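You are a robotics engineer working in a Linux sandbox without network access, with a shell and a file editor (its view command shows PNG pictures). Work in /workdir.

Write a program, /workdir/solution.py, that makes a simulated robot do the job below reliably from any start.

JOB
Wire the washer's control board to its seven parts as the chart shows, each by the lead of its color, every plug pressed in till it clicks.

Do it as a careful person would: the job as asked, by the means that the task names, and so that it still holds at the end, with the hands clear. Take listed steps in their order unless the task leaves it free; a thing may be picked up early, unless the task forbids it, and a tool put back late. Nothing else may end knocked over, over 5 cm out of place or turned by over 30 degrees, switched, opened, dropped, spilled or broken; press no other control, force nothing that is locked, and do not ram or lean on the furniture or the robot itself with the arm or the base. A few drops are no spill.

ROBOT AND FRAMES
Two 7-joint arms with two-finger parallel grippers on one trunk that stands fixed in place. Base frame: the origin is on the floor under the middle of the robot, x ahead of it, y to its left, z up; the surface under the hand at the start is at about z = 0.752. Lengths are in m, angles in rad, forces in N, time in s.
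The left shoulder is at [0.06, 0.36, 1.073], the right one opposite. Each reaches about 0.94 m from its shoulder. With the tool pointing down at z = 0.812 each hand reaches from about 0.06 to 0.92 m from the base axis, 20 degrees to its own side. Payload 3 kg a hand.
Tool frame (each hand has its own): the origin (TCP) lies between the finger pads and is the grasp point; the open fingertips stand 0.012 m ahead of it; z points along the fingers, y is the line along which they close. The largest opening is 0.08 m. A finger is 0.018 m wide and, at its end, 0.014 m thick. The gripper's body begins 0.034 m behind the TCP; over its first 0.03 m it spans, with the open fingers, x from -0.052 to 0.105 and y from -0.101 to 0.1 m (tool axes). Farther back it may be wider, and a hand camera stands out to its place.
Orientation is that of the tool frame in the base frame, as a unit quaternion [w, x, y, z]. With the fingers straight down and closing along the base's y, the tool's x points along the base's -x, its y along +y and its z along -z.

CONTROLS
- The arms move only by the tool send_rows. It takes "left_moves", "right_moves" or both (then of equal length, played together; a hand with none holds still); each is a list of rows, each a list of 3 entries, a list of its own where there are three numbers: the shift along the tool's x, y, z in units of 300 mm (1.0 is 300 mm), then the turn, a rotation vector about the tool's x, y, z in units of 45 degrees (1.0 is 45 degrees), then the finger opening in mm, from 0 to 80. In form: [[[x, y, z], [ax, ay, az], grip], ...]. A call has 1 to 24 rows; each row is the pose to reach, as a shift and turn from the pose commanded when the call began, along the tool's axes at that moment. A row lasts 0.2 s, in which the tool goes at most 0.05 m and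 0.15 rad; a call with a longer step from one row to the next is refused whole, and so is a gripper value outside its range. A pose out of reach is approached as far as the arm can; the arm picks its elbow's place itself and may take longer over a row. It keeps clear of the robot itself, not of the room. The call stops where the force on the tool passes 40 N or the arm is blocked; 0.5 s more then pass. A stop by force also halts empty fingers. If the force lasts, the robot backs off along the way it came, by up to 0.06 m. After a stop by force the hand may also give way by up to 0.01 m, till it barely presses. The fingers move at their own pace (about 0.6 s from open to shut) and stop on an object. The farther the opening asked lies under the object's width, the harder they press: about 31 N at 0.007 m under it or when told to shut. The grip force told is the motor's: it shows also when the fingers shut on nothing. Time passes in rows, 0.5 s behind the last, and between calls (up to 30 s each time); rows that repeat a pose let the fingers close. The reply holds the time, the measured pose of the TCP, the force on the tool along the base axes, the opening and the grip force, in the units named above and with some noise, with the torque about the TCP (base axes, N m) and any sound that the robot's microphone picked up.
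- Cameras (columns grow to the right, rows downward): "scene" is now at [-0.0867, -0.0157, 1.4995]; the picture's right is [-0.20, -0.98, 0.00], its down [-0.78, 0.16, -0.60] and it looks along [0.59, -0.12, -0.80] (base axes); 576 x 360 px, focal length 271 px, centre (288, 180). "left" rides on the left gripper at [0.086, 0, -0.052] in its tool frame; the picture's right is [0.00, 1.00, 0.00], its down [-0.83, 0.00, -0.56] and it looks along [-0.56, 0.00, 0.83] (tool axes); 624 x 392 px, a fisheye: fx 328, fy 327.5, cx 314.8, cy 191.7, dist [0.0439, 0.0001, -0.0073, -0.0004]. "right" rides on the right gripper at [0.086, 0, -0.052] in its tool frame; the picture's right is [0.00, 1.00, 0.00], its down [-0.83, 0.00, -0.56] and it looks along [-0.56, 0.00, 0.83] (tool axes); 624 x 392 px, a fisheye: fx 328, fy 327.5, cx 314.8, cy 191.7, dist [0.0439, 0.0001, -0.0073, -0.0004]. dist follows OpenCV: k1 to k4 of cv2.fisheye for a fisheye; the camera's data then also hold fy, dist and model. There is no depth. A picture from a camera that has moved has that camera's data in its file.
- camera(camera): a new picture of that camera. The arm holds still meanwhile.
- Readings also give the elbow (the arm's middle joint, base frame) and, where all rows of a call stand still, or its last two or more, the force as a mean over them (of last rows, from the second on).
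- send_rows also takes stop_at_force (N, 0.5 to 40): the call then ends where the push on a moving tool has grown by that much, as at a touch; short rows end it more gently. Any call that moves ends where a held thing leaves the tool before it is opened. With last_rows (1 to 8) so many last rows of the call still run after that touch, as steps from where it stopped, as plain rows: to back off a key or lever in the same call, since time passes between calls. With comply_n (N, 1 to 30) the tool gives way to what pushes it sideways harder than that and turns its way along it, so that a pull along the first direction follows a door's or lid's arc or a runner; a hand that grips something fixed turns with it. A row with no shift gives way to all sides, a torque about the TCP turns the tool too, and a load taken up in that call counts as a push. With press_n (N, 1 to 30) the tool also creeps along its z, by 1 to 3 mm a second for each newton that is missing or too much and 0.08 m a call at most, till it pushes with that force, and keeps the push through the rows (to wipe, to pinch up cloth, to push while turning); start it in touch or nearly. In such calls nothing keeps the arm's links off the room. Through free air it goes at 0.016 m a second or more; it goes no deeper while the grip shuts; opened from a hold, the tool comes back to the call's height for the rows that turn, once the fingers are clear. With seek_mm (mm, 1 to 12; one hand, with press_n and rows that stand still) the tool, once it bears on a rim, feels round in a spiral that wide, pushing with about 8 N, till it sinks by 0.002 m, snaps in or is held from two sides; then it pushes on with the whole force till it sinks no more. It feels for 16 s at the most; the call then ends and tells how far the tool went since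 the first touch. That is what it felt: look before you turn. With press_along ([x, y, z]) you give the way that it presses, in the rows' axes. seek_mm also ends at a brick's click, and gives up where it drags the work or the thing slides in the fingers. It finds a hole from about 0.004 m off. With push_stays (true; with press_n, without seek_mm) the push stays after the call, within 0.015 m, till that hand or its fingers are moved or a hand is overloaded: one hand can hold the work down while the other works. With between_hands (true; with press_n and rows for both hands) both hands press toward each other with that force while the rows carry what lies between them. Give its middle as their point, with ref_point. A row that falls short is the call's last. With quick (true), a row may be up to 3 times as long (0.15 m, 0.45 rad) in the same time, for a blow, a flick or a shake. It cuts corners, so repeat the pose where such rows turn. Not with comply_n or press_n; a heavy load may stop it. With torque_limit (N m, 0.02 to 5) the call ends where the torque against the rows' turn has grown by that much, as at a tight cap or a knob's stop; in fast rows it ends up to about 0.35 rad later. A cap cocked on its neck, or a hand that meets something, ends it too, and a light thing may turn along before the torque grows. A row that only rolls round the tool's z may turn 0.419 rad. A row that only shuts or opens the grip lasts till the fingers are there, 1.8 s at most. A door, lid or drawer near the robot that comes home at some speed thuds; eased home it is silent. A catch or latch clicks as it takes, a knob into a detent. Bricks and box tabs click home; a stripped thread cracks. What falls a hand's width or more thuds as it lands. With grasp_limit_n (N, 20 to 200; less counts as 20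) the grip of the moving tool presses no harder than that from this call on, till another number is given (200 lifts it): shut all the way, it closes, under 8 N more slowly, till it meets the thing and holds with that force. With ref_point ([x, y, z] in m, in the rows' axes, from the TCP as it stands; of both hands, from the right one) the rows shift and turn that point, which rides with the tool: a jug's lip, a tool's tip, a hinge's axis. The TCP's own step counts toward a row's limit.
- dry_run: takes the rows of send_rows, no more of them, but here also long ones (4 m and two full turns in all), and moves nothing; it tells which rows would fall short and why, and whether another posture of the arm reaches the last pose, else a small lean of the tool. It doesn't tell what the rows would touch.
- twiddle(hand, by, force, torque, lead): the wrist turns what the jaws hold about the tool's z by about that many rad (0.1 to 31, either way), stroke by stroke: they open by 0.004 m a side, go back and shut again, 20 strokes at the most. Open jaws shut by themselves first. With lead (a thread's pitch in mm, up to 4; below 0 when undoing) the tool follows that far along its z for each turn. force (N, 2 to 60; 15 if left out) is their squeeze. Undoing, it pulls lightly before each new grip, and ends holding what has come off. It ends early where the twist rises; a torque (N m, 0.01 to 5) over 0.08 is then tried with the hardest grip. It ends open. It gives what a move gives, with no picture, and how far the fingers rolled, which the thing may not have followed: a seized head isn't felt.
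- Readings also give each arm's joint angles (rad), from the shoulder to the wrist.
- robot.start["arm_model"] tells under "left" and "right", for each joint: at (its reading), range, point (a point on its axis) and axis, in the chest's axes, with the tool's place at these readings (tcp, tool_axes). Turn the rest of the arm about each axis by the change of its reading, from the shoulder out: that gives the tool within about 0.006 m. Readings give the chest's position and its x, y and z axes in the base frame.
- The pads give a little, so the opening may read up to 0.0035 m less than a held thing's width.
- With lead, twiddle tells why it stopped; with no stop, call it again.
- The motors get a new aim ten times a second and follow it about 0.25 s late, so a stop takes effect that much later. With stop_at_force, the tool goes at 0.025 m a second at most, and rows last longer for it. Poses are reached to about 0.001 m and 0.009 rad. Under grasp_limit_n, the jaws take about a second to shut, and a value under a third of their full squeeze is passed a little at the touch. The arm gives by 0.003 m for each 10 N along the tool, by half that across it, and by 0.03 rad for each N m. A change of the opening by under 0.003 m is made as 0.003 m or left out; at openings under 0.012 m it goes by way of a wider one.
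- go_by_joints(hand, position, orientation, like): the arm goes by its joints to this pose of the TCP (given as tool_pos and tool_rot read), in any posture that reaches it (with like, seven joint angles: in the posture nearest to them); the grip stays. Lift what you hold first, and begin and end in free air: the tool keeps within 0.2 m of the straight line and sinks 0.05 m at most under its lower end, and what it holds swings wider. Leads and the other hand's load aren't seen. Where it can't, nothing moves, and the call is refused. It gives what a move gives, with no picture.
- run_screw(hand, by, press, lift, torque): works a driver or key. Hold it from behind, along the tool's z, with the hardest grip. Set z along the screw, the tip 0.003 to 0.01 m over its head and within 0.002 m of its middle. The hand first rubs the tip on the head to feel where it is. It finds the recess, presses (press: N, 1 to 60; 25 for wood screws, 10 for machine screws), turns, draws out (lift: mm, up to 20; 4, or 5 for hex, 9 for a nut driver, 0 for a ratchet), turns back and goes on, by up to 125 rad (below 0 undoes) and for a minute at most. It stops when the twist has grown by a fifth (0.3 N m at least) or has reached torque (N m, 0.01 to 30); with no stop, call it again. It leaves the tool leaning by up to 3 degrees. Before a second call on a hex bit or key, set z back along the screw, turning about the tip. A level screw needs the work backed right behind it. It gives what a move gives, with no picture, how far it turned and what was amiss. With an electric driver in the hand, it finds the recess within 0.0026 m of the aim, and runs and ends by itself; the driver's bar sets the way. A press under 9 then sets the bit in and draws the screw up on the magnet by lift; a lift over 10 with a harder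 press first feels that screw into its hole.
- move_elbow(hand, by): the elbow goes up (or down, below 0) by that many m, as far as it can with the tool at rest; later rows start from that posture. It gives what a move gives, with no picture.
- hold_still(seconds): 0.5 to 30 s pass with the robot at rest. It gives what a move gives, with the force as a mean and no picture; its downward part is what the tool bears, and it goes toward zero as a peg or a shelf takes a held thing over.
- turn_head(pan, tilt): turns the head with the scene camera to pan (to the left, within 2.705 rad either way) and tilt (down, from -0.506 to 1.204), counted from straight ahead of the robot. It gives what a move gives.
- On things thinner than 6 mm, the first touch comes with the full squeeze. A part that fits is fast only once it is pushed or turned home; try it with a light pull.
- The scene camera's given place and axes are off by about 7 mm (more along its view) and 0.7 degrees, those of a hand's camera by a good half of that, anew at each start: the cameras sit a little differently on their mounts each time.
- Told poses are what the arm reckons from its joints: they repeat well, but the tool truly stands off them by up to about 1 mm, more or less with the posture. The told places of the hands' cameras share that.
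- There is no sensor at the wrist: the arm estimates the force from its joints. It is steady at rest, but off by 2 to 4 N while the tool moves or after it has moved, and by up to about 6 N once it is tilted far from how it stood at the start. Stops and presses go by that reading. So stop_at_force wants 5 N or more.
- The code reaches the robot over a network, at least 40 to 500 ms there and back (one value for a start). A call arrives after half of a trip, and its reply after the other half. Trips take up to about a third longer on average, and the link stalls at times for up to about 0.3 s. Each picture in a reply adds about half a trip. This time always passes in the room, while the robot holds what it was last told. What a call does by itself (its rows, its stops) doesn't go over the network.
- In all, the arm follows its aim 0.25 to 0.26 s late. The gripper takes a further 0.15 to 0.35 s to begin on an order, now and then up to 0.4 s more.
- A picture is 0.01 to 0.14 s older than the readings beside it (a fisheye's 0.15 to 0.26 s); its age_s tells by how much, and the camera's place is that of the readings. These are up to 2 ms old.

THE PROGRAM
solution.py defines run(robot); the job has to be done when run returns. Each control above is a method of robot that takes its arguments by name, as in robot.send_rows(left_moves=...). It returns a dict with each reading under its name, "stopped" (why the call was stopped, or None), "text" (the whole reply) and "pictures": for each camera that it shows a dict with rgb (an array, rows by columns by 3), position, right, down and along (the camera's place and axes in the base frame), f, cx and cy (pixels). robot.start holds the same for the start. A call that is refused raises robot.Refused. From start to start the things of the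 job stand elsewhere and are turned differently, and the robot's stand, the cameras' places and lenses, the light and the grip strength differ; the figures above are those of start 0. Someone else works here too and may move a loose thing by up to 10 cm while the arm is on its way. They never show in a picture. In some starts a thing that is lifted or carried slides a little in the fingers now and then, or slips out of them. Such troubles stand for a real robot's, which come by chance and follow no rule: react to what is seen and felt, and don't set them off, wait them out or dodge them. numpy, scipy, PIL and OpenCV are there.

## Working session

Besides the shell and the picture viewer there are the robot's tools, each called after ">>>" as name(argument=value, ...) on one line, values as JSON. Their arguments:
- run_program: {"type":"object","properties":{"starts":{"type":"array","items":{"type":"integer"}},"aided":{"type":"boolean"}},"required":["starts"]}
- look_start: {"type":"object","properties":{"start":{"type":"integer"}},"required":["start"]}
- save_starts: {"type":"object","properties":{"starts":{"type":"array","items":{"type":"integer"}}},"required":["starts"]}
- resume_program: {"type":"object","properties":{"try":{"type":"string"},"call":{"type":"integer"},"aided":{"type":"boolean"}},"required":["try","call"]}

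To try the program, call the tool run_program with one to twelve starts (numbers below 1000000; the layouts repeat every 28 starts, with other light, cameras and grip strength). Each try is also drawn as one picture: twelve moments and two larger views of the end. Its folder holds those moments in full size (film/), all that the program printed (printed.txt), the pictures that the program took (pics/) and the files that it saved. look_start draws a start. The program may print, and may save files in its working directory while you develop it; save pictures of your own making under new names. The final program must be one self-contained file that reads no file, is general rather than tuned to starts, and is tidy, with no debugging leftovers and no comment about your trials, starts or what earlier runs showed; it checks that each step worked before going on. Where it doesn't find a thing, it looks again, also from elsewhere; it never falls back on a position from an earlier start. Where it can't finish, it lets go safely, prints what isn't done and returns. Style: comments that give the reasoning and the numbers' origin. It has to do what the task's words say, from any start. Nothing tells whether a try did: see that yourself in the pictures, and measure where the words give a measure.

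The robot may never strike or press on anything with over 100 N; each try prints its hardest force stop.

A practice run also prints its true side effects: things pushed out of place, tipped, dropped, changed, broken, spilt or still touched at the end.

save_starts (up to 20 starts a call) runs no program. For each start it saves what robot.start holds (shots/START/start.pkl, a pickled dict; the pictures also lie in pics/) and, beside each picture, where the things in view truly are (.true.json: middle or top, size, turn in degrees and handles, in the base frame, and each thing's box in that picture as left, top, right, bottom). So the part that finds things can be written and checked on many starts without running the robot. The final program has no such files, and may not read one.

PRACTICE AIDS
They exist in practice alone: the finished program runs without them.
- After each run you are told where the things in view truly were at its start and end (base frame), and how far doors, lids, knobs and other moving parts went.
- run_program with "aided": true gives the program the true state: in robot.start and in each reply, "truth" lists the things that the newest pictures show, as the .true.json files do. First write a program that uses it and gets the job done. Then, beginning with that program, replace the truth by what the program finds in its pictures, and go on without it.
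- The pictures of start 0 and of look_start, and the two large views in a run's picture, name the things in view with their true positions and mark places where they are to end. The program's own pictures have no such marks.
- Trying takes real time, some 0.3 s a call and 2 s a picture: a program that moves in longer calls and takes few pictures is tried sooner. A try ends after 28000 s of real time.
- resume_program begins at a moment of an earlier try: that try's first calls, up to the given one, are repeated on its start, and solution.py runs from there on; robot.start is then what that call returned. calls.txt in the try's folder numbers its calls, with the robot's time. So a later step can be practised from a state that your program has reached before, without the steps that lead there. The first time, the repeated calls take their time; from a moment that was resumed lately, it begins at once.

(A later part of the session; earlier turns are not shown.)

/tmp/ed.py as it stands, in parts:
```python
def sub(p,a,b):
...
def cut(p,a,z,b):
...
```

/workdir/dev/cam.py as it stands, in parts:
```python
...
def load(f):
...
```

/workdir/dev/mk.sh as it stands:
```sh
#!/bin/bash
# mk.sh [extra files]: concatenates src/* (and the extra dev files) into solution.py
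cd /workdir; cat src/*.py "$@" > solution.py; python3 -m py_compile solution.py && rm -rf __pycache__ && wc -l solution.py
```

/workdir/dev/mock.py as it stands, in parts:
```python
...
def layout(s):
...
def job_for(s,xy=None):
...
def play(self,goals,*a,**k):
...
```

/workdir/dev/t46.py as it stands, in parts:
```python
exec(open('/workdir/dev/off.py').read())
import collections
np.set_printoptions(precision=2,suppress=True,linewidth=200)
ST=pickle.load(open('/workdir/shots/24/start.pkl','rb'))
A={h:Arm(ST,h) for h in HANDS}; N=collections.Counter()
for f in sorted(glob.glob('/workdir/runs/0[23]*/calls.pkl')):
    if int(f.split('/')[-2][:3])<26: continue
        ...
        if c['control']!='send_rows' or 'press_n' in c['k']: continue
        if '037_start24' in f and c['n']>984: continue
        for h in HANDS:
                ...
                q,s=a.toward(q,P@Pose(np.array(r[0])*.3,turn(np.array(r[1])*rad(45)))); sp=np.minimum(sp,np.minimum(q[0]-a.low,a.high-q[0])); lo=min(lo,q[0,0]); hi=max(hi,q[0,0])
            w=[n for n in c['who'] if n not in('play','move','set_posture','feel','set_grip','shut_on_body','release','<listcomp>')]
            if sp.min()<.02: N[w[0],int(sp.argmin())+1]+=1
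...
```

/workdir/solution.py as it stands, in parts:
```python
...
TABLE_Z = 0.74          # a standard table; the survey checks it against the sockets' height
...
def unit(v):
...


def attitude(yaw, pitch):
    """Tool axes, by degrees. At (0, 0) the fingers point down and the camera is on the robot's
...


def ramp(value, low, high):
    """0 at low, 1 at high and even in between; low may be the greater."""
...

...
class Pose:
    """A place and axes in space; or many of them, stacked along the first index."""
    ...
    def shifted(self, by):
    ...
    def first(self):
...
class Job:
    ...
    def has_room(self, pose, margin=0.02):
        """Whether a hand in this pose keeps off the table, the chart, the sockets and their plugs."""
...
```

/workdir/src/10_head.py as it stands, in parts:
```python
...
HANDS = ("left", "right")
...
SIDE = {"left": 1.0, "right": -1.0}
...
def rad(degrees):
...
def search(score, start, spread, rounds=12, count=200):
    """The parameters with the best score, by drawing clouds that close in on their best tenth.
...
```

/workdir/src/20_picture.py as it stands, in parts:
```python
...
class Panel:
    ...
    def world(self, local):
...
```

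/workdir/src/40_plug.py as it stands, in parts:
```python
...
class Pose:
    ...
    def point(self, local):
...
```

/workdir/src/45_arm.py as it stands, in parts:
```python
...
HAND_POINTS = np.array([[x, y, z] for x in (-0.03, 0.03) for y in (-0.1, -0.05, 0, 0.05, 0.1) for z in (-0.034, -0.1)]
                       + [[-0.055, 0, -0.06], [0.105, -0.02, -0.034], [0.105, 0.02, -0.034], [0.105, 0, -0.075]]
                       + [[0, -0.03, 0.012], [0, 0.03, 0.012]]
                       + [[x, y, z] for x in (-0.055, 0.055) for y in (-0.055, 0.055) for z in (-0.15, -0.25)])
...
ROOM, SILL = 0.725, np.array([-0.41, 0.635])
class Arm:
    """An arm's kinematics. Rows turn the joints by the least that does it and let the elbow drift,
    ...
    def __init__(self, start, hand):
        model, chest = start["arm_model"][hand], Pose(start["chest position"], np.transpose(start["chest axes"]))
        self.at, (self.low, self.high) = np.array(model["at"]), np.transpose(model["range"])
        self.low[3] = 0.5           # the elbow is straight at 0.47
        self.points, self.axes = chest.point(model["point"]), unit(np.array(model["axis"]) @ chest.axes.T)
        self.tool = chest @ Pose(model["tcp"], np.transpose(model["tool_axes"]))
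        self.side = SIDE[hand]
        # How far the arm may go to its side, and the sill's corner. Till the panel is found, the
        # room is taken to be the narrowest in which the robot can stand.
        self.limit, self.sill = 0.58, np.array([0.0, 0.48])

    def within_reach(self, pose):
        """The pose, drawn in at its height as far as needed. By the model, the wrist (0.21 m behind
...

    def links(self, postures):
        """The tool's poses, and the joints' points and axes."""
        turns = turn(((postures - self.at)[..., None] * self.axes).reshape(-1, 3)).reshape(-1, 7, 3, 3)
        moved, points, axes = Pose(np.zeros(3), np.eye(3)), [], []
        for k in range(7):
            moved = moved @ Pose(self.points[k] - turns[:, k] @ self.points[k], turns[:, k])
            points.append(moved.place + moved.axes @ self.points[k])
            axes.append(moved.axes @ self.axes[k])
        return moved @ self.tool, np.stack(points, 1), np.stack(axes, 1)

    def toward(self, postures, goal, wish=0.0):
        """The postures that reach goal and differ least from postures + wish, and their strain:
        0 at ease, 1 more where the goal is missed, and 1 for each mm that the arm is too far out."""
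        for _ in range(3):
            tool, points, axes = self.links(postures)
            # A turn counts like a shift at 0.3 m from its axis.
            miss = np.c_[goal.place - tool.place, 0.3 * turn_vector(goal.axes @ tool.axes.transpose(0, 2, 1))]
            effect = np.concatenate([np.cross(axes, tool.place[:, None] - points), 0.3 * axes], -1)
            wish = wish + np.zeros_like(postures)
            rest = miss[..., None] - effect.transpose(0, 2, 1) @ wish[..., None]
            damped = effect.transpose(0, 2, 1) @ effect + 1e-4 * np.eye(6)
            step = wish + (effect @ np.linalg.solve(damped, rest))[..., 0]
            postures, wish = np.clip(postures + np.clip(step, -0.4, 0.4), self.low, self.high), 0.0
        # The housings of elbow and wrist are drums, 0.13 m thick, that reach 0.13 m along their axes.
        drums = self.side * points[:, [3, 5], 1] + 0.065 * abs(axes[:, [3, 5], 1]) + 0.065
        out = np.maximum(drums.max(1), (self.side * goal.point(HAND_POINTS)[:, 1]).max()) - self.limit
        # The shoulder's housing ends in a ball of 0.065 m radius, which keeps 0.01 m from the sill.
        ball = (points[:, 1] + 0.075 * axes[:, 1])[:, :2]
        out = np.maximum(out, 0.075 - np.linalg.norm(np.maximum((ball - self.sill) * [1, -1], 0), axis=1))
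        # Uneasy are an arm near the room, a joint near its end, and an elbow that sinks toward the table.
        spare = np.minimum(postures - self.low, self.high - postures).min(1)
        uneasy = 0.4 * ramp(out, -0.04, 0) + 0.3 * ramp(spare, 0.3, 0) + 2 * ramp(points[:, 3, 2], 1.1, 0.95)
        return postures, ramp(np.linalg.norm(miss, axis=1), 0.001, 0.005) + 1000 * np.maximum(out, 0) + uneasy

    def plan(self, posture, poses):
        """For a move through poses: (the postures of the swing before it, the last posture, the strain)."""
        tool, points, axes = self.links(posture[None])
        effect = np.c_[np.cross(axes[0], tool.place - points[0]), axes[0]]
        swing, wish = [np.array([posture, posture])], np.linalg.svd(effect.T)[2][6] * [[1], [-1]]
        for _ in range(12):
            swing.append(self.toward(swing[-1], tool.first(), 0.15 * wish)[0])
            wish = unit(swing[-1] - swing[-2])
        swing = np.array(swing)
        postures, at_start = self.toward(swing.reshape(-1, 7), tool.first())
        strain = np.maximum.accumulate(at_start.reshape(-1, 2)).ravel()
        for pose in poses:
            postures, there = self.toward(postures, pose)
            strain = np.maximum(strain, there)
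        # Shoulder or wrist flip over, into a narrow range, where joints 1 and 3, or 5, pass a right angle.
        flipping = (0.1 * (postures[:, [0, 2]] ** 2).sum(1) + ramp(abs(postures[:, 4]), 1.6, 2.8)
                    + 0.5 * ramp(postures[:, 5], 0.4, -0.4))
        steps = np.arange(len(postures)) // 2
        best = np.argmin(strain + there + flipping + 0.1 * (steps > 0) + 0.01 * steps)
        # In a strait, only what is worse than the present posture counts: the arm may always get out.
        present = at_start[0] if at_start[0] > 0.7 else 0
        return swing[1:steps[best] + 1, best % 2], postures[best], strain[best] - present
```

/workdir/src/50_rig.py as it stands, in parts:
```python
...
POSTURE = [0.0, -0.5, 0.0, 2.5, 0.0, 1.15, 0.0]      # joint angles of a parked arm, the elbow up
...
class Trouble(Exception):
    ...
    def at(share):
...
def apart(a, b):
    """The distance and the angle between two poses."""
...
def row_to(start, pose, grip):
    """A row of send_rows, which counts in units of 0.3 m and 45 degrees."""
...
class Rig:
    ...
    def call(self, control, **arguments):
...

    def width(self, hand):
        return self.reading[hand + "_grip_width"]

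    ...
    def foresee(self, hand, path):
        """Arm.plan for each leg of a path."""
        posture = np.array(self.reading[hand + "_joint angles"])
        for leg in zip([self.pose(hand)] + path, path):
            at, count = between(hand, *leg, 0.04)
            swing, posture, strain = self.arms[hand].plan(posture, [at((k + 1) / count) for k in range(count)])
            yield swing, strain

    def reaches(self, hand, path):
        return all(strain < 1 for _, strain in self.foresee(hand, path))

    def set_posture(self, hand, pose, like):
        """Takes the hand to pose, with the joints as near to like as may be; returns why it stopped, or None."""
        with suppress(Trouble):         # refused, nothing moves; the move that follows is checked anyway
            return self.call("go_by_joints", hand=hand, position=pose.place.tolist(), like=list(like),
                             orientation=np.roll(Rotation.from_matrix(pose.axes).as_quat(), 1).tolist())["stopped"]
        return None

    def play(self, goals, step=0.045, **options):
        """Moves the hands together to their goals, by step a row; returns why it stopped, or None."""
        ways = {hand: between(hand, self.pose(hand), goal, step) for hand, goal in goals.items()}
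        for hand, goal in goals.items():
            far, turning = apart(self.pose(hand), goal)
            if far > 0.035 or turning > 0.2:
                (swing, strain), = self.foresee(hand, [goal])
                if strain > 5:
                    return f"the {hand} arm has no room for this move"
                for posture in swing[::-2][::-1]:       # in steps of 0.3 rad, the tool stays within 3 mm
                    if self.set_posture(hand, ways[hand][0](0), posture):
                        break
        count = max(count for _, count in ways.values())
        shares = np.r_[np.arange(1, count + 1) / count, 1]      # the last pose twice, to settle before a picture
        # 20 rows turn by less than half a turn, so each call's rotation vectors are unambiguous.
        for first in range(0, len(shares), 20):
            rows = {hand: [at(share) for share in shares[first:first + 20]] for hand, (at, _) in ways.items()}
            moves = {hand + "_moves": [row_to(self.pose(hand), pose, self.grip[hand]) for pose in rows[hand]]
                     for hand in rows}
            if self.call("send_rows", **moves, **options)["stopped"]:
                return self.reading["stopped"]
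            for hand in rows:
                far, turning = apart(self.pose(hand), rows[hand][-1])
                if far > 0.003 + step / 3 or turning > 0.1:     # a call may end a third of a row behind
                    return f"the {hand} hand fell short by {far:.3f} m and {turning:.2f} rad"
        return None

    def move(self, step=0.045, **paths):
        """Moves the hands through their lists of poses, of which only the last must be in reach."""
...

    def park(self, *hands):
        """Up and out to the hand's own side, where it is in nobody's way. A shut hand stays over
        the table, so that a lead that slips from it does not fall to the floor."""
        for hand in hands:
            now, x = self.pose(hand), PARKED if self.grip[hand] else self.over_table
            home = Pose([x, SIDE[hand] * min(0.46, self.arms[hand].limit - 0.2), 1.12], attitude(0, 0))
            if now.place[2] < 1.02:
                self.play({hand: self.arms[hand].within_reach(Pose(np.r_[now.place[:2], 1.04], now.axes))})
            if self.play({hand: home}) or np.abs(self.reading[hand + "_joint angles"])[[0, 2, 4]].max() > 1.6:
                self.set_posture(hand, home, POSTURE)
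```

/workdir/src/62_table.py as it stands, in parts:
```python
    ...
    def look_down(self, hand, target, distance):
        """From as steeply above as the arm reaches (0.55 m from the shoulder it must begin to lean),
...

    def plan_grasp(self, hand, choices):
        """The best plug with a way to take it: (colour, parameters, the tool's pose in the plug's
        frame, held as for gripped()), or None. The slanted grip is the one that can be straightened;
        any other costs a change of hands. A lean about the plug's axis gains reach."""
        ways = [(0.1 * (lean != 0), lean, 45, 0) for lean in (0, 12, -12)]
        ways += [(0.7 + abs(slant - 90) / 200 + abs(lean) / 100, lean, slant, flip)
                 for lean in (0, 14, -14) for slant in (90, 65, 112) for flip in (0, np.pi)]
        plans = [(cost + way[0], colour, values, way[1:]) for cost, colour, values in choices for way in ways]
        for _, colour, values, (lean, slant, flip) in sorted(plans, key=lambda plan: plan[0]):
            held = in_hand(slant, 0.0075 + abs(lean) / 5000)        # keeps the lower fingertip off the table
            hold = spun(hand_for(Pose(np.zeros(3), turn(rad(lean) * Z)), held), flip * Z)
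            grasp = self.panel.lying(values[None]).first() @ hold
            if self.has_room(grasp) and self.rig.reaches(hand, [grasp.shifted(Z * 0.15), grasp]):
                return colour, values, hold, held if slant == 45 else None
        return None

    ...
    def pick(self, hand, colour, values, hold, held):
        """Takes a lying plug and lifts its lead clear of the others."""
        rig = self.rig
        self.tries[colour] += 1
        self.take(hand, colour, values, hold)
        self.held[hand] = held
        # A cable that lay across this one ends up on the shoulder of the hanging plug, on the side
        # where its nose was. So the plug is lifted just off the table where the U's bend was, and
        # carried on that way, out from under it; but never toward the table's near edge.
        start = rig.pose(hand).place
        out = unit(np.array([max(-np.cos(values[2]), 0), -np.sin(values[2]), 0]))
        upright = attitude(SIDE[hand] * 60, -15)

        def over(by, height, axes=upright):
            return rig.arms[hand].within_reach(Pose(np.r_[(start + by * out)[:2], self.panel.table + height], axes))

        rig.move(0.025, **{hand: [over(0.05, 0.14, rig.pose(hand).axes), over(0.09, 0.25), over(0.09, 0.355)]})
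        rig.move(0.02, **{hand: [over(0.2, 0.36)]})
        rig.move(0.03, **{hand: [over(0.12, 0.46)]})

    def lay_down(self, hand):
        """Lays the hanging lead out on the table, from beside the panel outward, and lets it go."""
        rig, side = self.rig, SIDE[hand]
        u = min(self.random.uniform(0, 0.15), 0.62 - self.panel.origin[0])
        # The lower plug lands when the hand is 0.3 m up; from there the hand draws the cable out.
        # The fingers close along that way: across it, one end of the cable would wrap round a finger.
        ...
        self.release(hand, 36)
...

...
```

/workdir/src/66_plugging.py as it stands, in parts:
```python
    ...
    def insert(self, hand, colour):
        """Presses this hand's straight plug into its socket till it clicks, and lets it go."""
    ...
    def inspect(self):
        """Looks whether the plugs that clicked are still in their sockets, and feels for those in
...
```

```bash
cd /workdir; python3 - <<'E'
exec(open('/workdir/dev/off.py').read())
import collections
np.set_printoptions(precision=2,suppress=True,linewidth=200)
ST=pickle.load(open('/workdir/shots/24/start.pkl','rb')); a=Arm(ST,'left')
D=collections.defaultdict(list)
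for f in sorted(glob.glob('/workdir/runs/0[23]*/calls.pkl')):
    if int(f.split('/')[-2][:3])<26 or '037_start24' in f: continue
    for q in pickle.load(open(f,'rb')):
        for h in ('left','right'):
            if h+'_moves' in q['k'] or q['k'].get('hand')==h:
                w=[n for n in q['who'] if n not in('play','move','set_posture','feel','set_grip','shut_on_body','release','<listcomp>')]
                x=np.array(q['q1'][h]); sp=np.r_[x-a.low,a.high-x]
                if sp.min()<.05: D[w[0],'-+'[sp.argmin()//7]+str(sp.argmin()%7+1)].append((f.split('/')[-2].replace('_start','/')+h[0],round(float(sp.min()),3)))
for k,v in sorted(D.items()):
    m={}
    for r,s in v: m[r]=min(m.get(r,9),s)
    print(k,m)
E
```

```text
('advance', '-4') {'032/22l': -0.037}
('bring', '-6') {'030/3r': 0.037}
('bring', '-7') {'029/0r': 0.009}
('catch', '+5') {'026/84l': 0.003, '027/5l': 0.029, '029/24r': 0.001, '029/25l': 0.007, '029/25r': 0.028, '029/5r': -0.002, '030/1l': 0.019, '030/10l': 0.005, '030/100r': 0.014, '032/22l': -0.002, '032/22r': 0.036, '037/17r': 0.035}
('catch', '+7') {'026/80l': -0.007, '026/83l': -0.003, '027/80l': 0.004, '029/13l': 0.049, '029/24l': 0.002, '029/27l': -0.003, '029/9l': 0.049, '030/100l': 0.049, '030/12r': 0.018, '030/21l': 0.044, '033/7l': 0.007}
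('catch', '-4') {'030/10l': -0.048}
('catch', '-6') {'026/84l': 0.017, '026/91l': 0.016, '027/100l': 0.004, '027/106r': 0.04, '029/7r': 0.011, '030/100l': 0.021, '030/21l': -0.0, '030/3r': 0.028, '030/9r': 0.011, '032/12l': 0.037, '032/19l': 0.033, '033/12r': 0.005, '033/7l': 0.017}
('catch', '-7') {'029/0r': 0.007}
('fetch', '+4') {'027/4l': 0.002, '027/4r': 0.002, '027/80l': 0.018, '027/80r': 0.004, '030/3r': 0.042, '030/3l': 0.004, '032/4l': 0.002, '032/4r': -0.0, '036/23r': 0.005, '036/23l': 0.005, '037/23r': 0.004, '037/23l': 0.046, '037/4l': 0.012}
('fetch', '+7') {'032/19l': 0.042, '036/23l': 0.007, '037/15l': -0.009}
('fetch', '-7') {'030/1l': 0.009, '032/4r': 0.046, '036/16l': 0.032, '036/19r': 0.005}
('insert', '-4') {'032/22l': -0.044}
('let_hang', '+5') {'030/100r': 0.003}
('let_hang', '-4') {'032/22l': -0.111}
('lower', '+4') {'027/4l': 0.018, '027/4r': 0.016, '027/80l': 0.023, '027/80r': 0.019}
('lower', '-5') {'027/80r': 0.01}
('park', '+4') {'027/80l': 0.025, '027/80r': 0.049}
('park', '+5') {'031/4r': 0.0}
('park', '-6') {'027/4r': 0.005, '030/12r': 0.007, '030/3l': 0.002, '032/4r': 0.002}
('park', '-7') {'032/4r': 0.049}
('pick', '+4') {'029/23l': 0.032}
('pick', '-7') {'027/100r': 0.032, '032/19l': 0.005}
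('press', '-4') {'026/106l': -0.022}
('straighten', '+7') {'032/4r': 0.042}
('take', '+4') {'027/4r': 0.007, '027/5r': 0.026, '027/80l': 0.016, '029/20r': 0.018, '029/23l': 0.042, '030/10l': 0.049, '030/3l': 0.002, '031/4l': 0.037, '031/4r': 0.004, '032/4r': 0.014, '033/4r': 0.032}
('take', '-5') {'027/80r': 0.0}
('take', '-7') {'027/10l': 0.005, '027/106l': 0.002, '032/19l': 0.011}
('wire_side', '+4') {'027/80r': 0.047, '030/3l': 0.047}
('wire_side', '-4') {'027/106l': 0.008, '030/1l': 0.011, '031/22l': -0.044, '032/22l': -0.008, '037/22l': 0.025}
('withdraw', '-4') {'026/106l': -0.022}
```

```bash
cd /workdir; cp -r src keep/src037; cat dev/ed.py; python3 - <<'E'
import sys; sys.path.insert(0,'dev')
from ed import *
import inspect; print(inspect.signature(sub))
E
cat > dev/t47.py <<'E'
# plan_grasp + pick for every lead as it lay at first, per layout, from the debug logs
__name__='x'; exec(open('/workdir/dev/mock.py').read())
import re
L={}
for f in sorted(glob.glob('/workdir/runs/0[23]*/log.txt')):
    n=f.split('/')[-2]; k=int(n.split('start')[1])%28
    if int(n[:3])<26 or n[:3] in('036','027','030','031','032') or (n[:3]=='037' and k in(12,9,22,4)): continue
    t=open(f).read(); m=re.search(r'calibrate \[(.*?)\]',t)
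    if not m: continue
    d=L.setdefault(k,dict(xy=np.array(m[1].split(),float)[:2],leads={}))
    for m in re.finditer(r"lying \('(\w+)'.*?\) (\[.*\])",t):
        c=eval(m[2])
        for col in {x[1] for x in c}: d['leads'].setdefault(col,(m[1],[np.array(x[2]) for x in c if x[1]==col]))
for k in range(28):
    if k not in L:
        _,p=layout(k); L[k]=dict(xy=p,leads={})
    for c in ['scene','left','right']:
        T={}
        for t in json.load(open(f'shots/{k}/pics/000_{c}.true.json'))['things']:
            if 'plug' in t['name']:
                a=rad([v for kk,v in t.items() if 'turn' in kk or 'yaw' in kk][0]); T.setdefault(t['name'].split()[0],[]).append(np.r_[np.array(t['centre'][:2])-.007*np.array([np.cos(a),np.sin(a)]),a])
        for col,v in T.items(): L[k]['leads'].setdefault(col,('left' if v[0][1]>L[k]['xy'][1] else 'right',v))
pickle.dump(L,open('dev/leads.pkl','wb'))
for k,d in sorted(L.items()):
    xy=d['xy']; j,f=job_for(0,xy)
    for h in HANDS: j.rig.arms[h].limit=ROOM+SIDE[h]*xy[1]; j.rig.arms[h].sill=SILL+xy
    j.rig.park(*HANDS); out=[]
    for col,(h,vs) in sorted(d['leads'].items()):
        s=''
        for v in vs:
            j.rig.grip[h]=40; j.rig.park(h); j.look_down(h,j.panel.world([.08,SIDE[h]*.33,0]),.42); j.look_down(h,np.r_[v[:2]-.085*np.array([np.cos(v[2]),np.sin(v[2])]),.74],.24)
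            p=j.plan_grasp(h,[(0,col,v)]); f.log=[]
            if p:
                try: j.pick(h,*p)
                except Trouble: pass
                j.held={}
            s+=('N' if not p else 'L' if p[-1] is None else '.')+('!' if f.log else '')
        if set(s)!={'.'}: out.append(col+' '+s)
    print(k,np.round(xy,2),len(d['leads']),out,flush=True)
E
time python3 dev/t47.py | tee dev/t47_old.txt
```

```text
def sub(p,a,b):
    s=open(p).read(); assert s.count(a)==1,(p,a[:40],s.count(a)); open(p,'w').write(s.replace(a,b))
def cut(p,a,z,b):
    s=open(p).read(); i=s.index(a); j=s.index(z,i) if z else len(s); open(p,'w').write(s[:i]+b+s[j:])
(p, a, b)
0 [ 0.45 -0.1 ] 7 []
1 [ 0.56 -0.  ] 7 ['green .L']
2 [ 0.5  -0.05] 5 ['red .L']
3 [ 0.4  -0.05] 5 ['blue L!.', 'red .L', 'yellow L.']
4 [0.35 0.05] 7 []
5 [0.46 0.  ] 7 []
6 [0.46 0.  ] 5 ['purple LL']
7 [ 0.61 -0.  ] 7 ['green .L']
8 [ 0.56 -0.05] 5 ['green .L', 'red LL']
9 [ 0.5 -0.1] 7 []
10 [0.4 0. ] 5 ['purple L.', 'red LL']
11 [ 0.56 -0.1 ] 5 ['purple LL', 'red LL']
12 [ 0.55 -0.1 ] 7 []
13 [ 0.5 -0.1] 7 []
14 [ 0.4 -0.1] 5 ['purple .L', 'red .L']
15 [ 0.56 -0.05] 7 []
16 [ 0.51 -0.1 ] 7 []
17 [ 0.45 -0.1 ] 7 []
18 [ 0.46 -0.1 ] 5 ['red LL']
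19 [ 0.51 -0.1 ] 7 []
20 [ 0.4 -0. ] 7 ['green NN']
21 [ 0.5 -0.1] 7 []
22 [ 0.6 -0.1] 7 ['green .N']
23 [ 0.41 -0.05] 7 []
24 [ 0.4  -0.15] 7 []
25 [ 0.45 -0.  ] 7 []
26 [ 0.56 -0.  ] 7 []
27 [ 0.4  -0.15] 7 []
real	1m46.271s
user	1m46.113s
sys	0m0.364s
```

```bash
cd /workdir; python3 - <<'E'
import sys; sys.path.insert(0,'dev')
from ed import *
p='src/45_arm.py'
sub(p,'''        self.at, (self.low, self.high) = np.array(model["at"]), np.transpose(model["range"])
        self.low[3] = 0.5           # the elbow is straight at 0.47
''','''        self.at, self.ends = np.array(model["at"]), np.transpose(model["range"])
        self.low, self.high = self.ends.copy()
        self.low[3] = 0.5           # the elbow is straight at 0.47
''')
sub(p,'''    def links(self, postures):''','''    def at_end(self, postures):
        """Whether a joint is at its end. Driven on from there, the arm swings its elbow unforeseeably."""
        return ((postures < self.ends[0] + 0.01) | (postures > self.ends[1] - 0.01)).any(-1)

    def links(self, postures):''')
sub(p,'''        0 at ease, 1 more where the goal is missed, and 1 for each mm that the arm is too far out."""''','''        0 at ease, 1 more for a missed goal, for a joint at its end and for each mm too far out."""''')
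sub(p,'''        return postures, ramp(np.linalg.norm(miss, axis=1), 0.001, 0.005) + 1000 * np.maximum(out, 0) + uneasy
''','''        missed = ramp(np.linalg.norm(miss, axis=1), 0.001, 0.005)
        return postures, missed + self.at_end(postures) + 1000 * np.maximum(out, 0) + uneasy
''')
sub(p,'''(the postures of the swing before it, the last posture, the strain)."""''','''(the postures of the swing before it, those of the move, the strain)."""''')
sub(p,'''        strain = np.maximum.accumulate(at_start.reshape(-1, 2)).ravel()
        for pose in poses:
            postures, there = self.toward(postures, pose)
            strain = np.maximum(strain, there)
''','''        strain, track = np.maximum.accumulate(at_start.reshape(-1, 2)).ravel(), [postures]
        for pose in poses:
            postures, there = self.toward(postures, pose)
            strain, track = np.maximum(strain, there), track + [postures]
''')
sub(p,'''best % 2], postures[best], strain[best] - present''','''best % 2], np.array(track)[:, best], strain[best] - present''')
p='src/50_rig.py'
sub(p,'''        posture = np.array(self.reading[hand + "_joint angles"])
        for leg''','''        track = [self.posture(hand)]
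        for leg''')
sub(p,'''            swing, posture, strain = self.arms[hand].plan(posture, [at((k + 1) / count) for k in range(count)])
            yield swing, strain
''','''            swing, track, strain = self.arms[hand].plan(track[-1], [at((k + 1) / count) for k in range(count)])
            yield swing, track, strain
''')
sub(p,"for _, strain in self.foresee(hand, path))","for _, _, strain in self.foresee(hand, path))")
sub(p,'''    def width(self, hand):''','''    def posture(self, hand):
        return np.array(self.reading[hand + "_joint angles"])

    def width(self, hand):''')
sub(p,'''        for hand, goal in goals.items():
            far, turning = apart(self.pose(hand), goal)
            if far > 0.035 or turning > 0.2:
                (swing, strain), = self.foresee(hand, [goal])
                if strain > 5:
                    return f"the {hand} arm has no room for this move"
''','''        free = dict.fromkeys(goals, 1)      # the share of its way that a hand goes before a joint stays at its end
        for hand, goal in goals.items():
            far, turning = apart(self.pose(hand), goal)
            if far > 0.035 or turning > 0.2:
                (swing, track, strain), = self.foresee(hand, [goal])
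                if strain > 5:
                    return f"the {hand} arm has no room for this move"
                ended = self.arms[hand].at_end(track)
                free[hand] = np.r_[ended[:-1] & ended[1:], True].argmax() / (len(track) - 1)
''')
sub(p,'''            rows = {hand: [at(share) for share in shares[first:first + 20]] for hand, (at, _) in ways.items()}
            moves = {hand + "_moves": [row_to(self.pose(hand), pose, self.grip[hand]) for pose in rows[hand]]
                     for hand in rows}
''','''            rows = shares[first:first + 20]
            moves = {hand + "_moves": [row_to(self.pose(hand), at(min(share, free[hand])), self.grip[hand])
                                       for share in rows] for hand, (at, _) in ways.items()}
''')
sub(p,'''            for hand in rows:
                far, turning = apart(self.pose(hand), rows[hand][-1])
''','''            for hand, (at, _) in ways.items():
                far, turning = apart(self.pose(hand), at(rows[-1]))
''')
sub(p,'''            if self.play({hand: home}) or np.abs(self.reading[hand + "_joint angles"])[[0, 2, 4]].max() > 1.6:
                self.set_posture(hand, home, POSTURE)
''','''            if self.play({hand: home}) or abs(self.posture(hand)[[0, 2, 4]]).max() > 1.6:
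                self.unwind(hand)
                self.play({hand: home})
''')
sub(p,'''    def park(self, *hands):''','''    def unwind(self, hand):
        """Takes a wound-up arm to its parked posture by its joints, in steps so short that it has no
        choice of way. Shoulder and elbow go first, which lifts the hand before the wrist swings it round."""
        start = self.posture(hand)
        for joints in (np.arange(7) < 4, np.arange(7) >= 4):
            end = np.where(joints, POSTURE, start)
            for posture in np.linspace(start, end, int(abs(end - start).max() / 0.6) + 2)[1:]:
                if self.set_posture(hand, self.arms[hand].links(posture[None])[0].first(), posture):
                    return
            start = end

    def park(self, *hands):''')
p='src/62_table.py'
cut(p,'''        # A cable that lay across this one ends up''','''    def lay_down''','''        lift = self.lift(hand, rig.pose(hand), values[2])
        rig.move(0.025, **{hand: lift[:3]})
        rig.move(0.02, **{hand: lift[3:]})

''')
sub(p,'''    def plan_grasp(self''','''    def lift(self, hand, grasp, heading):
        """The way up with a plug. A cable that lay across its lead ends up on the shoulder of the
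        hanging plug, on the side where its nose was. So that plug is lifted just off the table where
        the U's bend was, and carried on that way, out from under it; but never toward the table's near edge."""
        out, upright = unit(np.array([max(-np.cos(heading), 0), -np.sin(heading)])), attitude(SIDE[hand] * 60, -15)
        stations = [(0.05, 0.14, grasp.axes)] + [(*station, upright) for station in
                                                 ((0.09, 0.25), (0.09, 0.355), (0.2, 0.36), (0.12, 0.46))]
        return [self.rig.arms[hand].within_reach(Pose([*(grasp.place[:2] + by * out), self.panel.table + height], axes))
                for by, height, axes in stations]

    def plan_grasp(self''')
sub(p,'''            if self.has_room(grasp) and self.rig.reaches(hand, [grasp.shifted(Z * 0.15), grasp]):
                return colour''','''            path = [grasp.shifted(Z * 0.15), grasp] + self.lift(hand, grasp, values[2])[:2]
            if self.has_room(grasp) and self.rig.reaches(hand, path):
                return colour''')
E
dev/mk.sh; awk 'length>120' solution.py; time python3 dev/t47.py > dev/t47_new.txt; diff dev/t47_old.txt dev/t47_new.txt;  N=5 python3 dev/mock.py
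```

```text
1548 solution.py
4,5c4,5
< 3 [ 0.4  -0.05] 5 ['blue L!.', 'red .L', 'yellow L.']
< 4 [0.35 0.05] 7 []
---
> 3 [ 0.4  -0.05] 5 ['blue LL', 'red .L', 'yellow L.']
> 4 [0.35 0.05] 7 ['purple .L']
15c15
< 14 [ 0.4 -0.1] 5 ['purple .L', 'red .L']
---
> 14 [ 0.4 -0.1] 5 ['blue L.', 'purple .L', 'red .L']
[0.355 0.05 ] out 0.688 sill 0.205 low 1.08 swings 99 calls 544 open []
     ('purple', 'loose')
[ 0.405 -0.15 ] out 0.714 sill 0.014 low 1.14 swings 141 calls 527 open []
[ 0.605 -0.1  ] out 0.688 sill 0.035 low 1.08 swings 44 calls 529 open []
[0.605 0.   ] out 0.688 sill 0.135 low 1.07 swings 43 calls 529 open []
[ 0.505 -0.1  ] out 0.696 sill 0.035 low 1.08 swings 67 calls 529 open []
real	1m57.269s
user	1m57.133s
sys	0m0.356s
```

```bash
cd /workdir; cat > dev/t48.py <<'E'
exec(open('/workdir/dev/off.py').read())
np.set_printoptions(precision=2,suppress=True,linewidth=200)
ST=pickle.load(open('/workdir/shots/24/start.pkl','rb')); A={h:Arm(ST,h) for h in HANDS}
C=[('stuck','left',np.array([-0.06,-0.11,0.19,2.42,-2.59,-0.57,2.09]))]
for f in sorted(glob.glob('/workdir/runs/0[23]*/calls.pkl')):
    if int(f.split('/')[-2][:3])<26 or '037_start24' in f: continue
    for c in pickle.load(open(f,'rb')):
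        if c['control']=='go_by_joints' and c['who'][1]=='park': h=c['k']['hand']; C.append((f.split('/')[-2],h,np.array(c['q0'][h])))
print(len(C))
for n,h,q in C:
    m=np.where(np.arange(7)<4,POSTURE,q); o=[]
    for path in (np.r_[np.linspace(q,m,15),np.linspace(m,POSTURE,15)],np.linspace(q,POSTURE,30)):
        T,P,_=A[h].links(path); H=np.array([Pose(p,a).point(HAND_POINTS) for p,a in zip(T.place,T.axes)])
        o.append(np.array([H[0,:,2].min(),H[...,2].min(),(SIDE[h]*H[...,1]).max(),(SIDE[h]*P[:,3,1]).max(),(SIDE[h]*H[...,1]).min()-(SIDE[h]*H[0,:,1]).min()]))
    print(n,h[0],q,*o)
E
python3 dev/t48.py
```

```text
14
stuck l [-0.06 -0.11  0.19  2.42 -2.59 -0.57  2.09] [0.98 0.98 0.49 0.36 0.  ] [ 0.98  0.98  0.48  0.36 -0.03]
026_start100 l [-1.64 -1.38  0.92  2.42  0.94  1.83 -1.07] [ 1.11  1.07  0.52  0.36 -0.16] [ 1.11  1.09  0.52  0.36 -0.06]
027_start100 l [-0.39 -0.58  0.16  2.58  0.1   1.14 -0.3 ] [ 1.08  1.08  0.54  0.36 -0.09] [ 1.08  1.08  0.54  0.36 -0.08]
027_start100 r [-2.27  0.99  2.28  2.44 -0.69  1.5   0.36] [ 1.11  0.86  0.56  0.58 -0.1 ] [ 1.11  0.87  0.56  0.58 -0.1 ]
027_start106 l [ 1.43  1.46 -2.23  2.4   0.98  1.9  -1.11] [ 1.11  0.82  0.65  0.38 -0.16] [ 1.11  0.84  0.67  0.38 -0.07]
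027_start4 r [-1.75  0.97  1.87  2.72  2.86 -0.57 -1.09] [ 0.97  0.83  0.53  0.62 -0.01] [ 0.97  0.79  0.51  0.62 -0.  ]
030_start12 r [-2.4   0.38  2.04  2.34 -2.85 -0.57 -0.43] [ 1.03  0.93  0.56  0.47 -0.17] [ 1.03  0.95  0.56  0.47 -0.09]
030_start3 l [-1.82  1.01  1.95  2.74  2.85 -0.57 -0.72] [ 0.97  0.83  0.53  0.62 -0.01] [ 0.97  0.8   0.5   0.62 -0.  ]
030_start9 l [ 1.96  0.92 -2.36  2.49  0.61  1.44 -0.73] [ 1.11  0.85  0.56  0.39 -0.14] [ 1.11  0.87  0.57  0.39 -0.06]
031_start4 r [-1.77  0.96  1.91  2.72  2.86 -0.57 -1.07] [ 0.97  0.84  0.53  0.61 -0.01] [ 0.97  0.8   0.5   0.61 -0.  ]
032_start12 l [-1.67 -1.42  0.91  2.42  0.96  1.86 -1.09] [ 1.11  1.07  0.52  0.36 -0.16] [ 1.11  1.09  0.52  0.36 -0.06]
032_start19 l [ 0.03 -0.17  0.3   1.95  0.05  1.35 -0.53] [1.18 1.07 0.46 0.36 0.  ] [1.18 1.09 0.46 0.36 0.  ]
032_start22 l [ 0.52 -0.02 -0.28  1.89  0.58  1.19  0.8 ] [1.16 1.08 0.46 0.37 0.  ] [1.16 1.09 0.46 0.37 0.  ]
032_start4 r [-1.77  0.98  1.89  2.72  2.85 -0.57 -1.08] [ 0.97  0.83  0.53  0.62 -0.01] [ 0.97  0.79  0.5   0.62 -0.  ]
```

```bash
cd /workdir; grep -c REFUSED runs/0{26,27,29,30,31,32,33,36,37}*/log.txt | grep -v ":0"; grep -h "swing" runs/0{26,27,29,30,31,32,33,36,37}*/log.txt | awk '{for(i=1;i<=NF;i++) if($i=="dq") d=$(i+1); n++; if(d>0.2) a++; if($NF!="None") b++} END{print n,a,b}'; grep  "swing" runs/0{26,27,29,30,31,32,33,36}*/log.txt | grep -v None | cut -c1-200 | head; grep -B3 -A3 REFUSED runs/0{26,29,30,32,33}*/log.txt | cut -c1-220 | head -40
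```

```text
runs/026_start101/log.txt:3
runs/026_start84/log.txt:1
runs/026_start96/log.txt:3
runs/029_start0/log.txt:1
runs/029_start24/log.txt:1
runs/029_start5/log.txt:2
runs/032_start4/log.txt:9
runs/037_start24/log.txt:15
8068 212 37
runs/026_start101/log.txt- 333.3 #215    swing right off 0.4 dq 0.07 None
runs/026_start101/log.txt- 336.8 #217    swing right off 0.3 dq 0.04 None
runs/026_start101/log.txt- 337.9 #218    swing right off 0.3 dq 0.02 None
runs/026_start101/log.txt: 337.9 #218    REFUSED go_by_joints was refused: it found no way there; nothing moved
runs/026_start101/log.txt- 338.9 #220    fit catch ['right15', 'right16', 'right17'] 0.86 start [ 0.4942  0.1118  0.9849  2.2077  0.1323 -0.0169] -> [ 0.4943  0.1123  0.985   2.1583  0.0854 -0.0021]
runs/026_start101/log.txt- 343.5 #223    shut right 16.0
runs/026_start101/log.txt- 343.5 #223 insert left blue
--
runs/026_start101/log.txt- 537.9 #342    swing right off 0.1 dq 0.06 None
runs/026_start101/log.txt- 539.0 #343    swing right off 0.4 dq 0.06 None
runs/026_start101/log.txt- 540.1 #344    swing right off 0.7 dq 0.06 None
runs/026_start101/log.txt: 542.7 #345    REFUSED go_by_joints was refused: it found no way there; nothing moved
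runs/026_start101/log.txt: 542.7 #345    REFUSED go_by_joints was refused: it found no way there; nothing moved
runs/026_start101/log.txt- 543.8 #347    fit catch ['right20', 'right21', 'right22'] 0.8 start [ 0.4939  0.1122  0.9888  0.5049  0.1003 -0.0114] -> [0.4938 0.1122 0.9892 0.4788 0.0605 0.0037]
runs/026_start101/log.txt- 546.1 #349    swing right off 0.1 dq 0.02 None
runs/026_start101/log.txt- 547.1 #350    swing right off 0.2 dq 0.0 None
--
runs/026_start84/log.txt- 201.2 #126    swing right off 0.3 dq 0.07 None
runs/026_start84/log.txt- 204.7 #128    swing right off 0.2 dq 0.03 None
runs/026_start84/log.txt- 205.9 #129    swing right off 0.2 dq 0.01 None
runs/026_start84/log.txt: 205.9 #129    REFUSED go_by_joints was refused: it found no way there; nothing moved
runs/026_start84/log.txt- 207.2 #131    fit catch ['right13', 'right14', 'right15'] 0.84 start [ 0.4747  0.1139  0.9857  0.7752  0.0747 -0.0784] -> [ 0.4745  0.1127  0.9857  1.0258  0.0837 -0.0636]
runs/026_start84/log.txt- 211.9 #134    shut right 16.2
runs/026_start84/log.txt- 211.9 #134 insert left green
--
runs/026_start96/log.txt- 615.4 #314    swing left off 0.7 dq 0.07 None
runs/026_start96/log.txt- 616.9 #315    swing left off 0.5 dq 0.08 None
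runs/026_start96/log.txt- 618.2 #316    swing left off 0.8 dq 0.04 None
runs/026_start96/log.txt: 618.2 #316    REFUSED go_by_joints was refused: it found no way there; nothing moved
runs/026_start96/log.txt- 623.8 #318    swing left off 0.4 dq 0.02 None
runs/026_start96/log.txt- 625.2 #319    swing left off 0.3 dq 0.03 None
runs/026_start96/log.txt- 626.5 #320    swing left off 0.2 dq 0.04 None
--
runs/026_start96/log.txt- 642.1 #328    swing left off 0.2 dq 0.03 None
runs/026_start96/log.txt- 646.3 #330 straighten right yellow [0.6301 0.1147 1.0182]
runs/026_start96/log.txt- 647.7 #331    swing left off 0.6 dq 0.02 None
runs/026_start96/log.txt: 647.7 #331    REFUSED go_by_joints was refused: it found no way there; nothing moved
runs/026_start96/log.txt: 647.7 #331    REFUSED go_by_joints was refused: it found no way there; nothing moved
runs/026_start96/log.txt- 657.4 #336    fit straighten ['left31', 'right23'] 0.45 start [0.0108 0.0122 0.9076] -> [0.0092 0.0102 0.9361]
runs/026_start96/log.txt- 663.2 #339    shut left 10.8
```

```bash
cd /workdir; python3 - <<'E'
import sys; sys.path.insert(0,'dev')
from ed import *
p='src/50_rig.py'
cut(p,'''        with suppress(Trouble):         # refused''','''    def play(''','''        try:
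            return self.call("go_by_joints", hand=hand, position=pose.place.tolist(), like=list(like),
                             orientation=np.roll(Rotation.from_matrix(pose.axes).as_quat(), 1).tolist())["stopped"]
        except Trouble as refusal:
            return str(refusal)

''')
cut(p,'''    def unwind(''','''    def park(''','''    def unwind(self, hand):
        """Frees an arm whose wrist is wound to its ends, in steps so short that it need not seek a
        way. Shoulder and elbow go first, which lifts the hand before the wrist swings it round."""
        start = self.posture(hand)
        lifted = np.r_[POSTURE[:4], start[4:]]
        for posture in np.r_[np.linspace(start, lifted, 4)[1:], np.linspace(lifted, POSTURE, 6)[1:]]:
            pose = self.arms[hand].links(posture[None])[0].first()
            too_low = pose.place[2] < min(self.pose(hand).place[2], TABLE_Z + 0.16)     # the wired leads' height
            if too_low or self.set_posture(hand, pose, posture):
                return

''')
sub(p,'''            if self.play({hand: home}) or abs(self.posture(hand)[[0, 2, 4]]).max() > 1.6:
                self.unwind(hand)
''','''            wound = self.play({hand: home}) or abs(self.posture(hand)[[0, 2, 4]]).max() > 1.6
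            if wound and self.set_posture(hand, home, POSTURE):
                self.unwind(hand)
''')
E
dev/mk.sh; awk 'length>120' solution.py
grep -v -E "swing|  fit|shut|send_rows" runs/037_start15/log.txt | cut -c1-200 | sed -n 1,200p | grep -E "LAID|TROUBLE|fetch|WIDTH"; cat dev/tq.py | head -30
```

```text
1550 solution.py
  72.3 #49 fetch right black True
  99.4 #63  TROUBLE in fetch : something lies in the fingers' way
 107.0 #66 fetch right black True
 129.0 #79  TROUBLE in fetch : something lies in the fingers' way
 133.2 #81 fetch right black True
 157.2 #94  TROUBLE in fetch : something lies in the fingers' way
 163.8 #96 fetch right purple True
 217.5 #122 WIDTH 0.002
 236.5 #131 LAID 28
 241.4 #134 fetch right red True
 289.4 #157 WIDTH 0.0024
 307.6 #166 LAID 36
 312.6 #169 fetch right black True
 360.0 #191 WIDTH 0.0017
 378.5 #200 LAID 44
 383.6 #203 fetch right purple True
 433.1 #225 WIDTH 0.0002
 451.6 #234 LAID 52
 456.5 #237 fetch left blue True
 508.3 #262 WIDTH 0.0024
 527.7 #271 LAID 18
 532.9 #274 fetch left orange True
 566.8 #294  TROUBLE in fetch : something lies in the fingers' way
 574.5 #298 fetch left orange True
 626.6 #321 WIDTH 0.0019
 644.8 #330 LAID 33
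 649.8 #333 fetch left yellow True
 682.4 #352  TROUBLE in fetch : something lies in the fingers' way
 692.5 #358 fetch left yellow True
 743.5 #381 WIDTH 0.002
 762.2 #390 LAID 48
 767.5 #393 fetch left green True
 805.2 #413  TROUBLE in fetch : the cable was missed
 810.2 #415 fetch left green True
 842.0 #434  TROUBLE in fetch : something lies in the fingers' way
 847.4 #436 fetch left green True
 882.9 #455  TROUBLE in fetch : something lies in the fingers' way
 888.2 #457 fetch left blue True
 925.6 #477  TROUBLE in fetch : something lies in the fingers' way
 931.3 #479 fetch left blue True
 963.2 #498  TROUBLE in fetch : something lies in the fingers' way
 968.3 #500 fetch left blue True
1004.4 #520  TROUBLE in fetch : something lies in the fingers' way
1010.0 #522 fetch left orange True
1069.9 #550 WIDTH 0.0022
1103.6 #570 LAID 98
# tq.py cols scale RUN t[l|r] ... (RUN may change in the list)
import sys; sys.path.insert(0,'/workdir/dev')
from tp import *
cols,sc=int(sys.argv[1]),float(sys.argv[2]); ims=[]
for a in sys.argv[3:]:
    if 'start' in a: run=a; I=index(run); continue
    h={'l':'left','r':'right','s':'scene'}.get(a[-1],''); t=float(a.rstrip('lrs'))
    n,tt,f=min([x for x in I if h in x[2].split('/')[-1]],key=lambda x:abs(x[1]-t-.5))
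    im=cv2.imread(f); im=im if 'scene' in f else im[::-1,::-1].copy()
    im=cv2.resize(im,(int(624*sc),int(392*sc)),interpolation=cv2.INTER_AREA); cv2.putText(im,f'{run.split("start")[1]} #{n} {tt:.0f}s {f.split("_")[-1][0]}',(3,14),0,.5,(255,0,255),1); ims.append(im)
while len(ims)%cols: ims.append(np.zeros_like(ims[0]))
cv2.imwrite('/workdir/v/a.png',np.vstack([np.hstack(ims[i:i+cols]) for i in range(0,len(ims),cols)]))
```

```bash
cd /workdir; A=""; for s in 15 16 19 23; do A="$A 037_start$s $(grep LAID runs/037_start$s/log.txt | awk '{printf "%ss ",$1}')"; done; echo $A; python3 dev/tq.py 6 0.5 $A; for s in 15 16 19 23; do grep -h "TROUBLE in fetch" runs/037_start$s/log.txt | cut -d: -f2; done | sort | uniq -c
```

```text
037_start15 236.5s 307.6s 378.5s 451.6s 527.7s 644.8s 762.2s 1103.6s 037_start16 147.9s 221.3s 299.9s 402.7s 485.3s 565.5s 643.8s 719.5s 805.5s 037_start19 161.1s 243.2s 324.4s 404.9s 535.7s 622.4s 708.6s 900.4s 982.3s 1067.4s 037_start23 154.9s 246.9s 327.6s 598.8s 678.9s 758.7s 845.7s 924.9s 1049.2s 1131.0s
     20  something lies in the fingers' way
      2  the cable was missed
```

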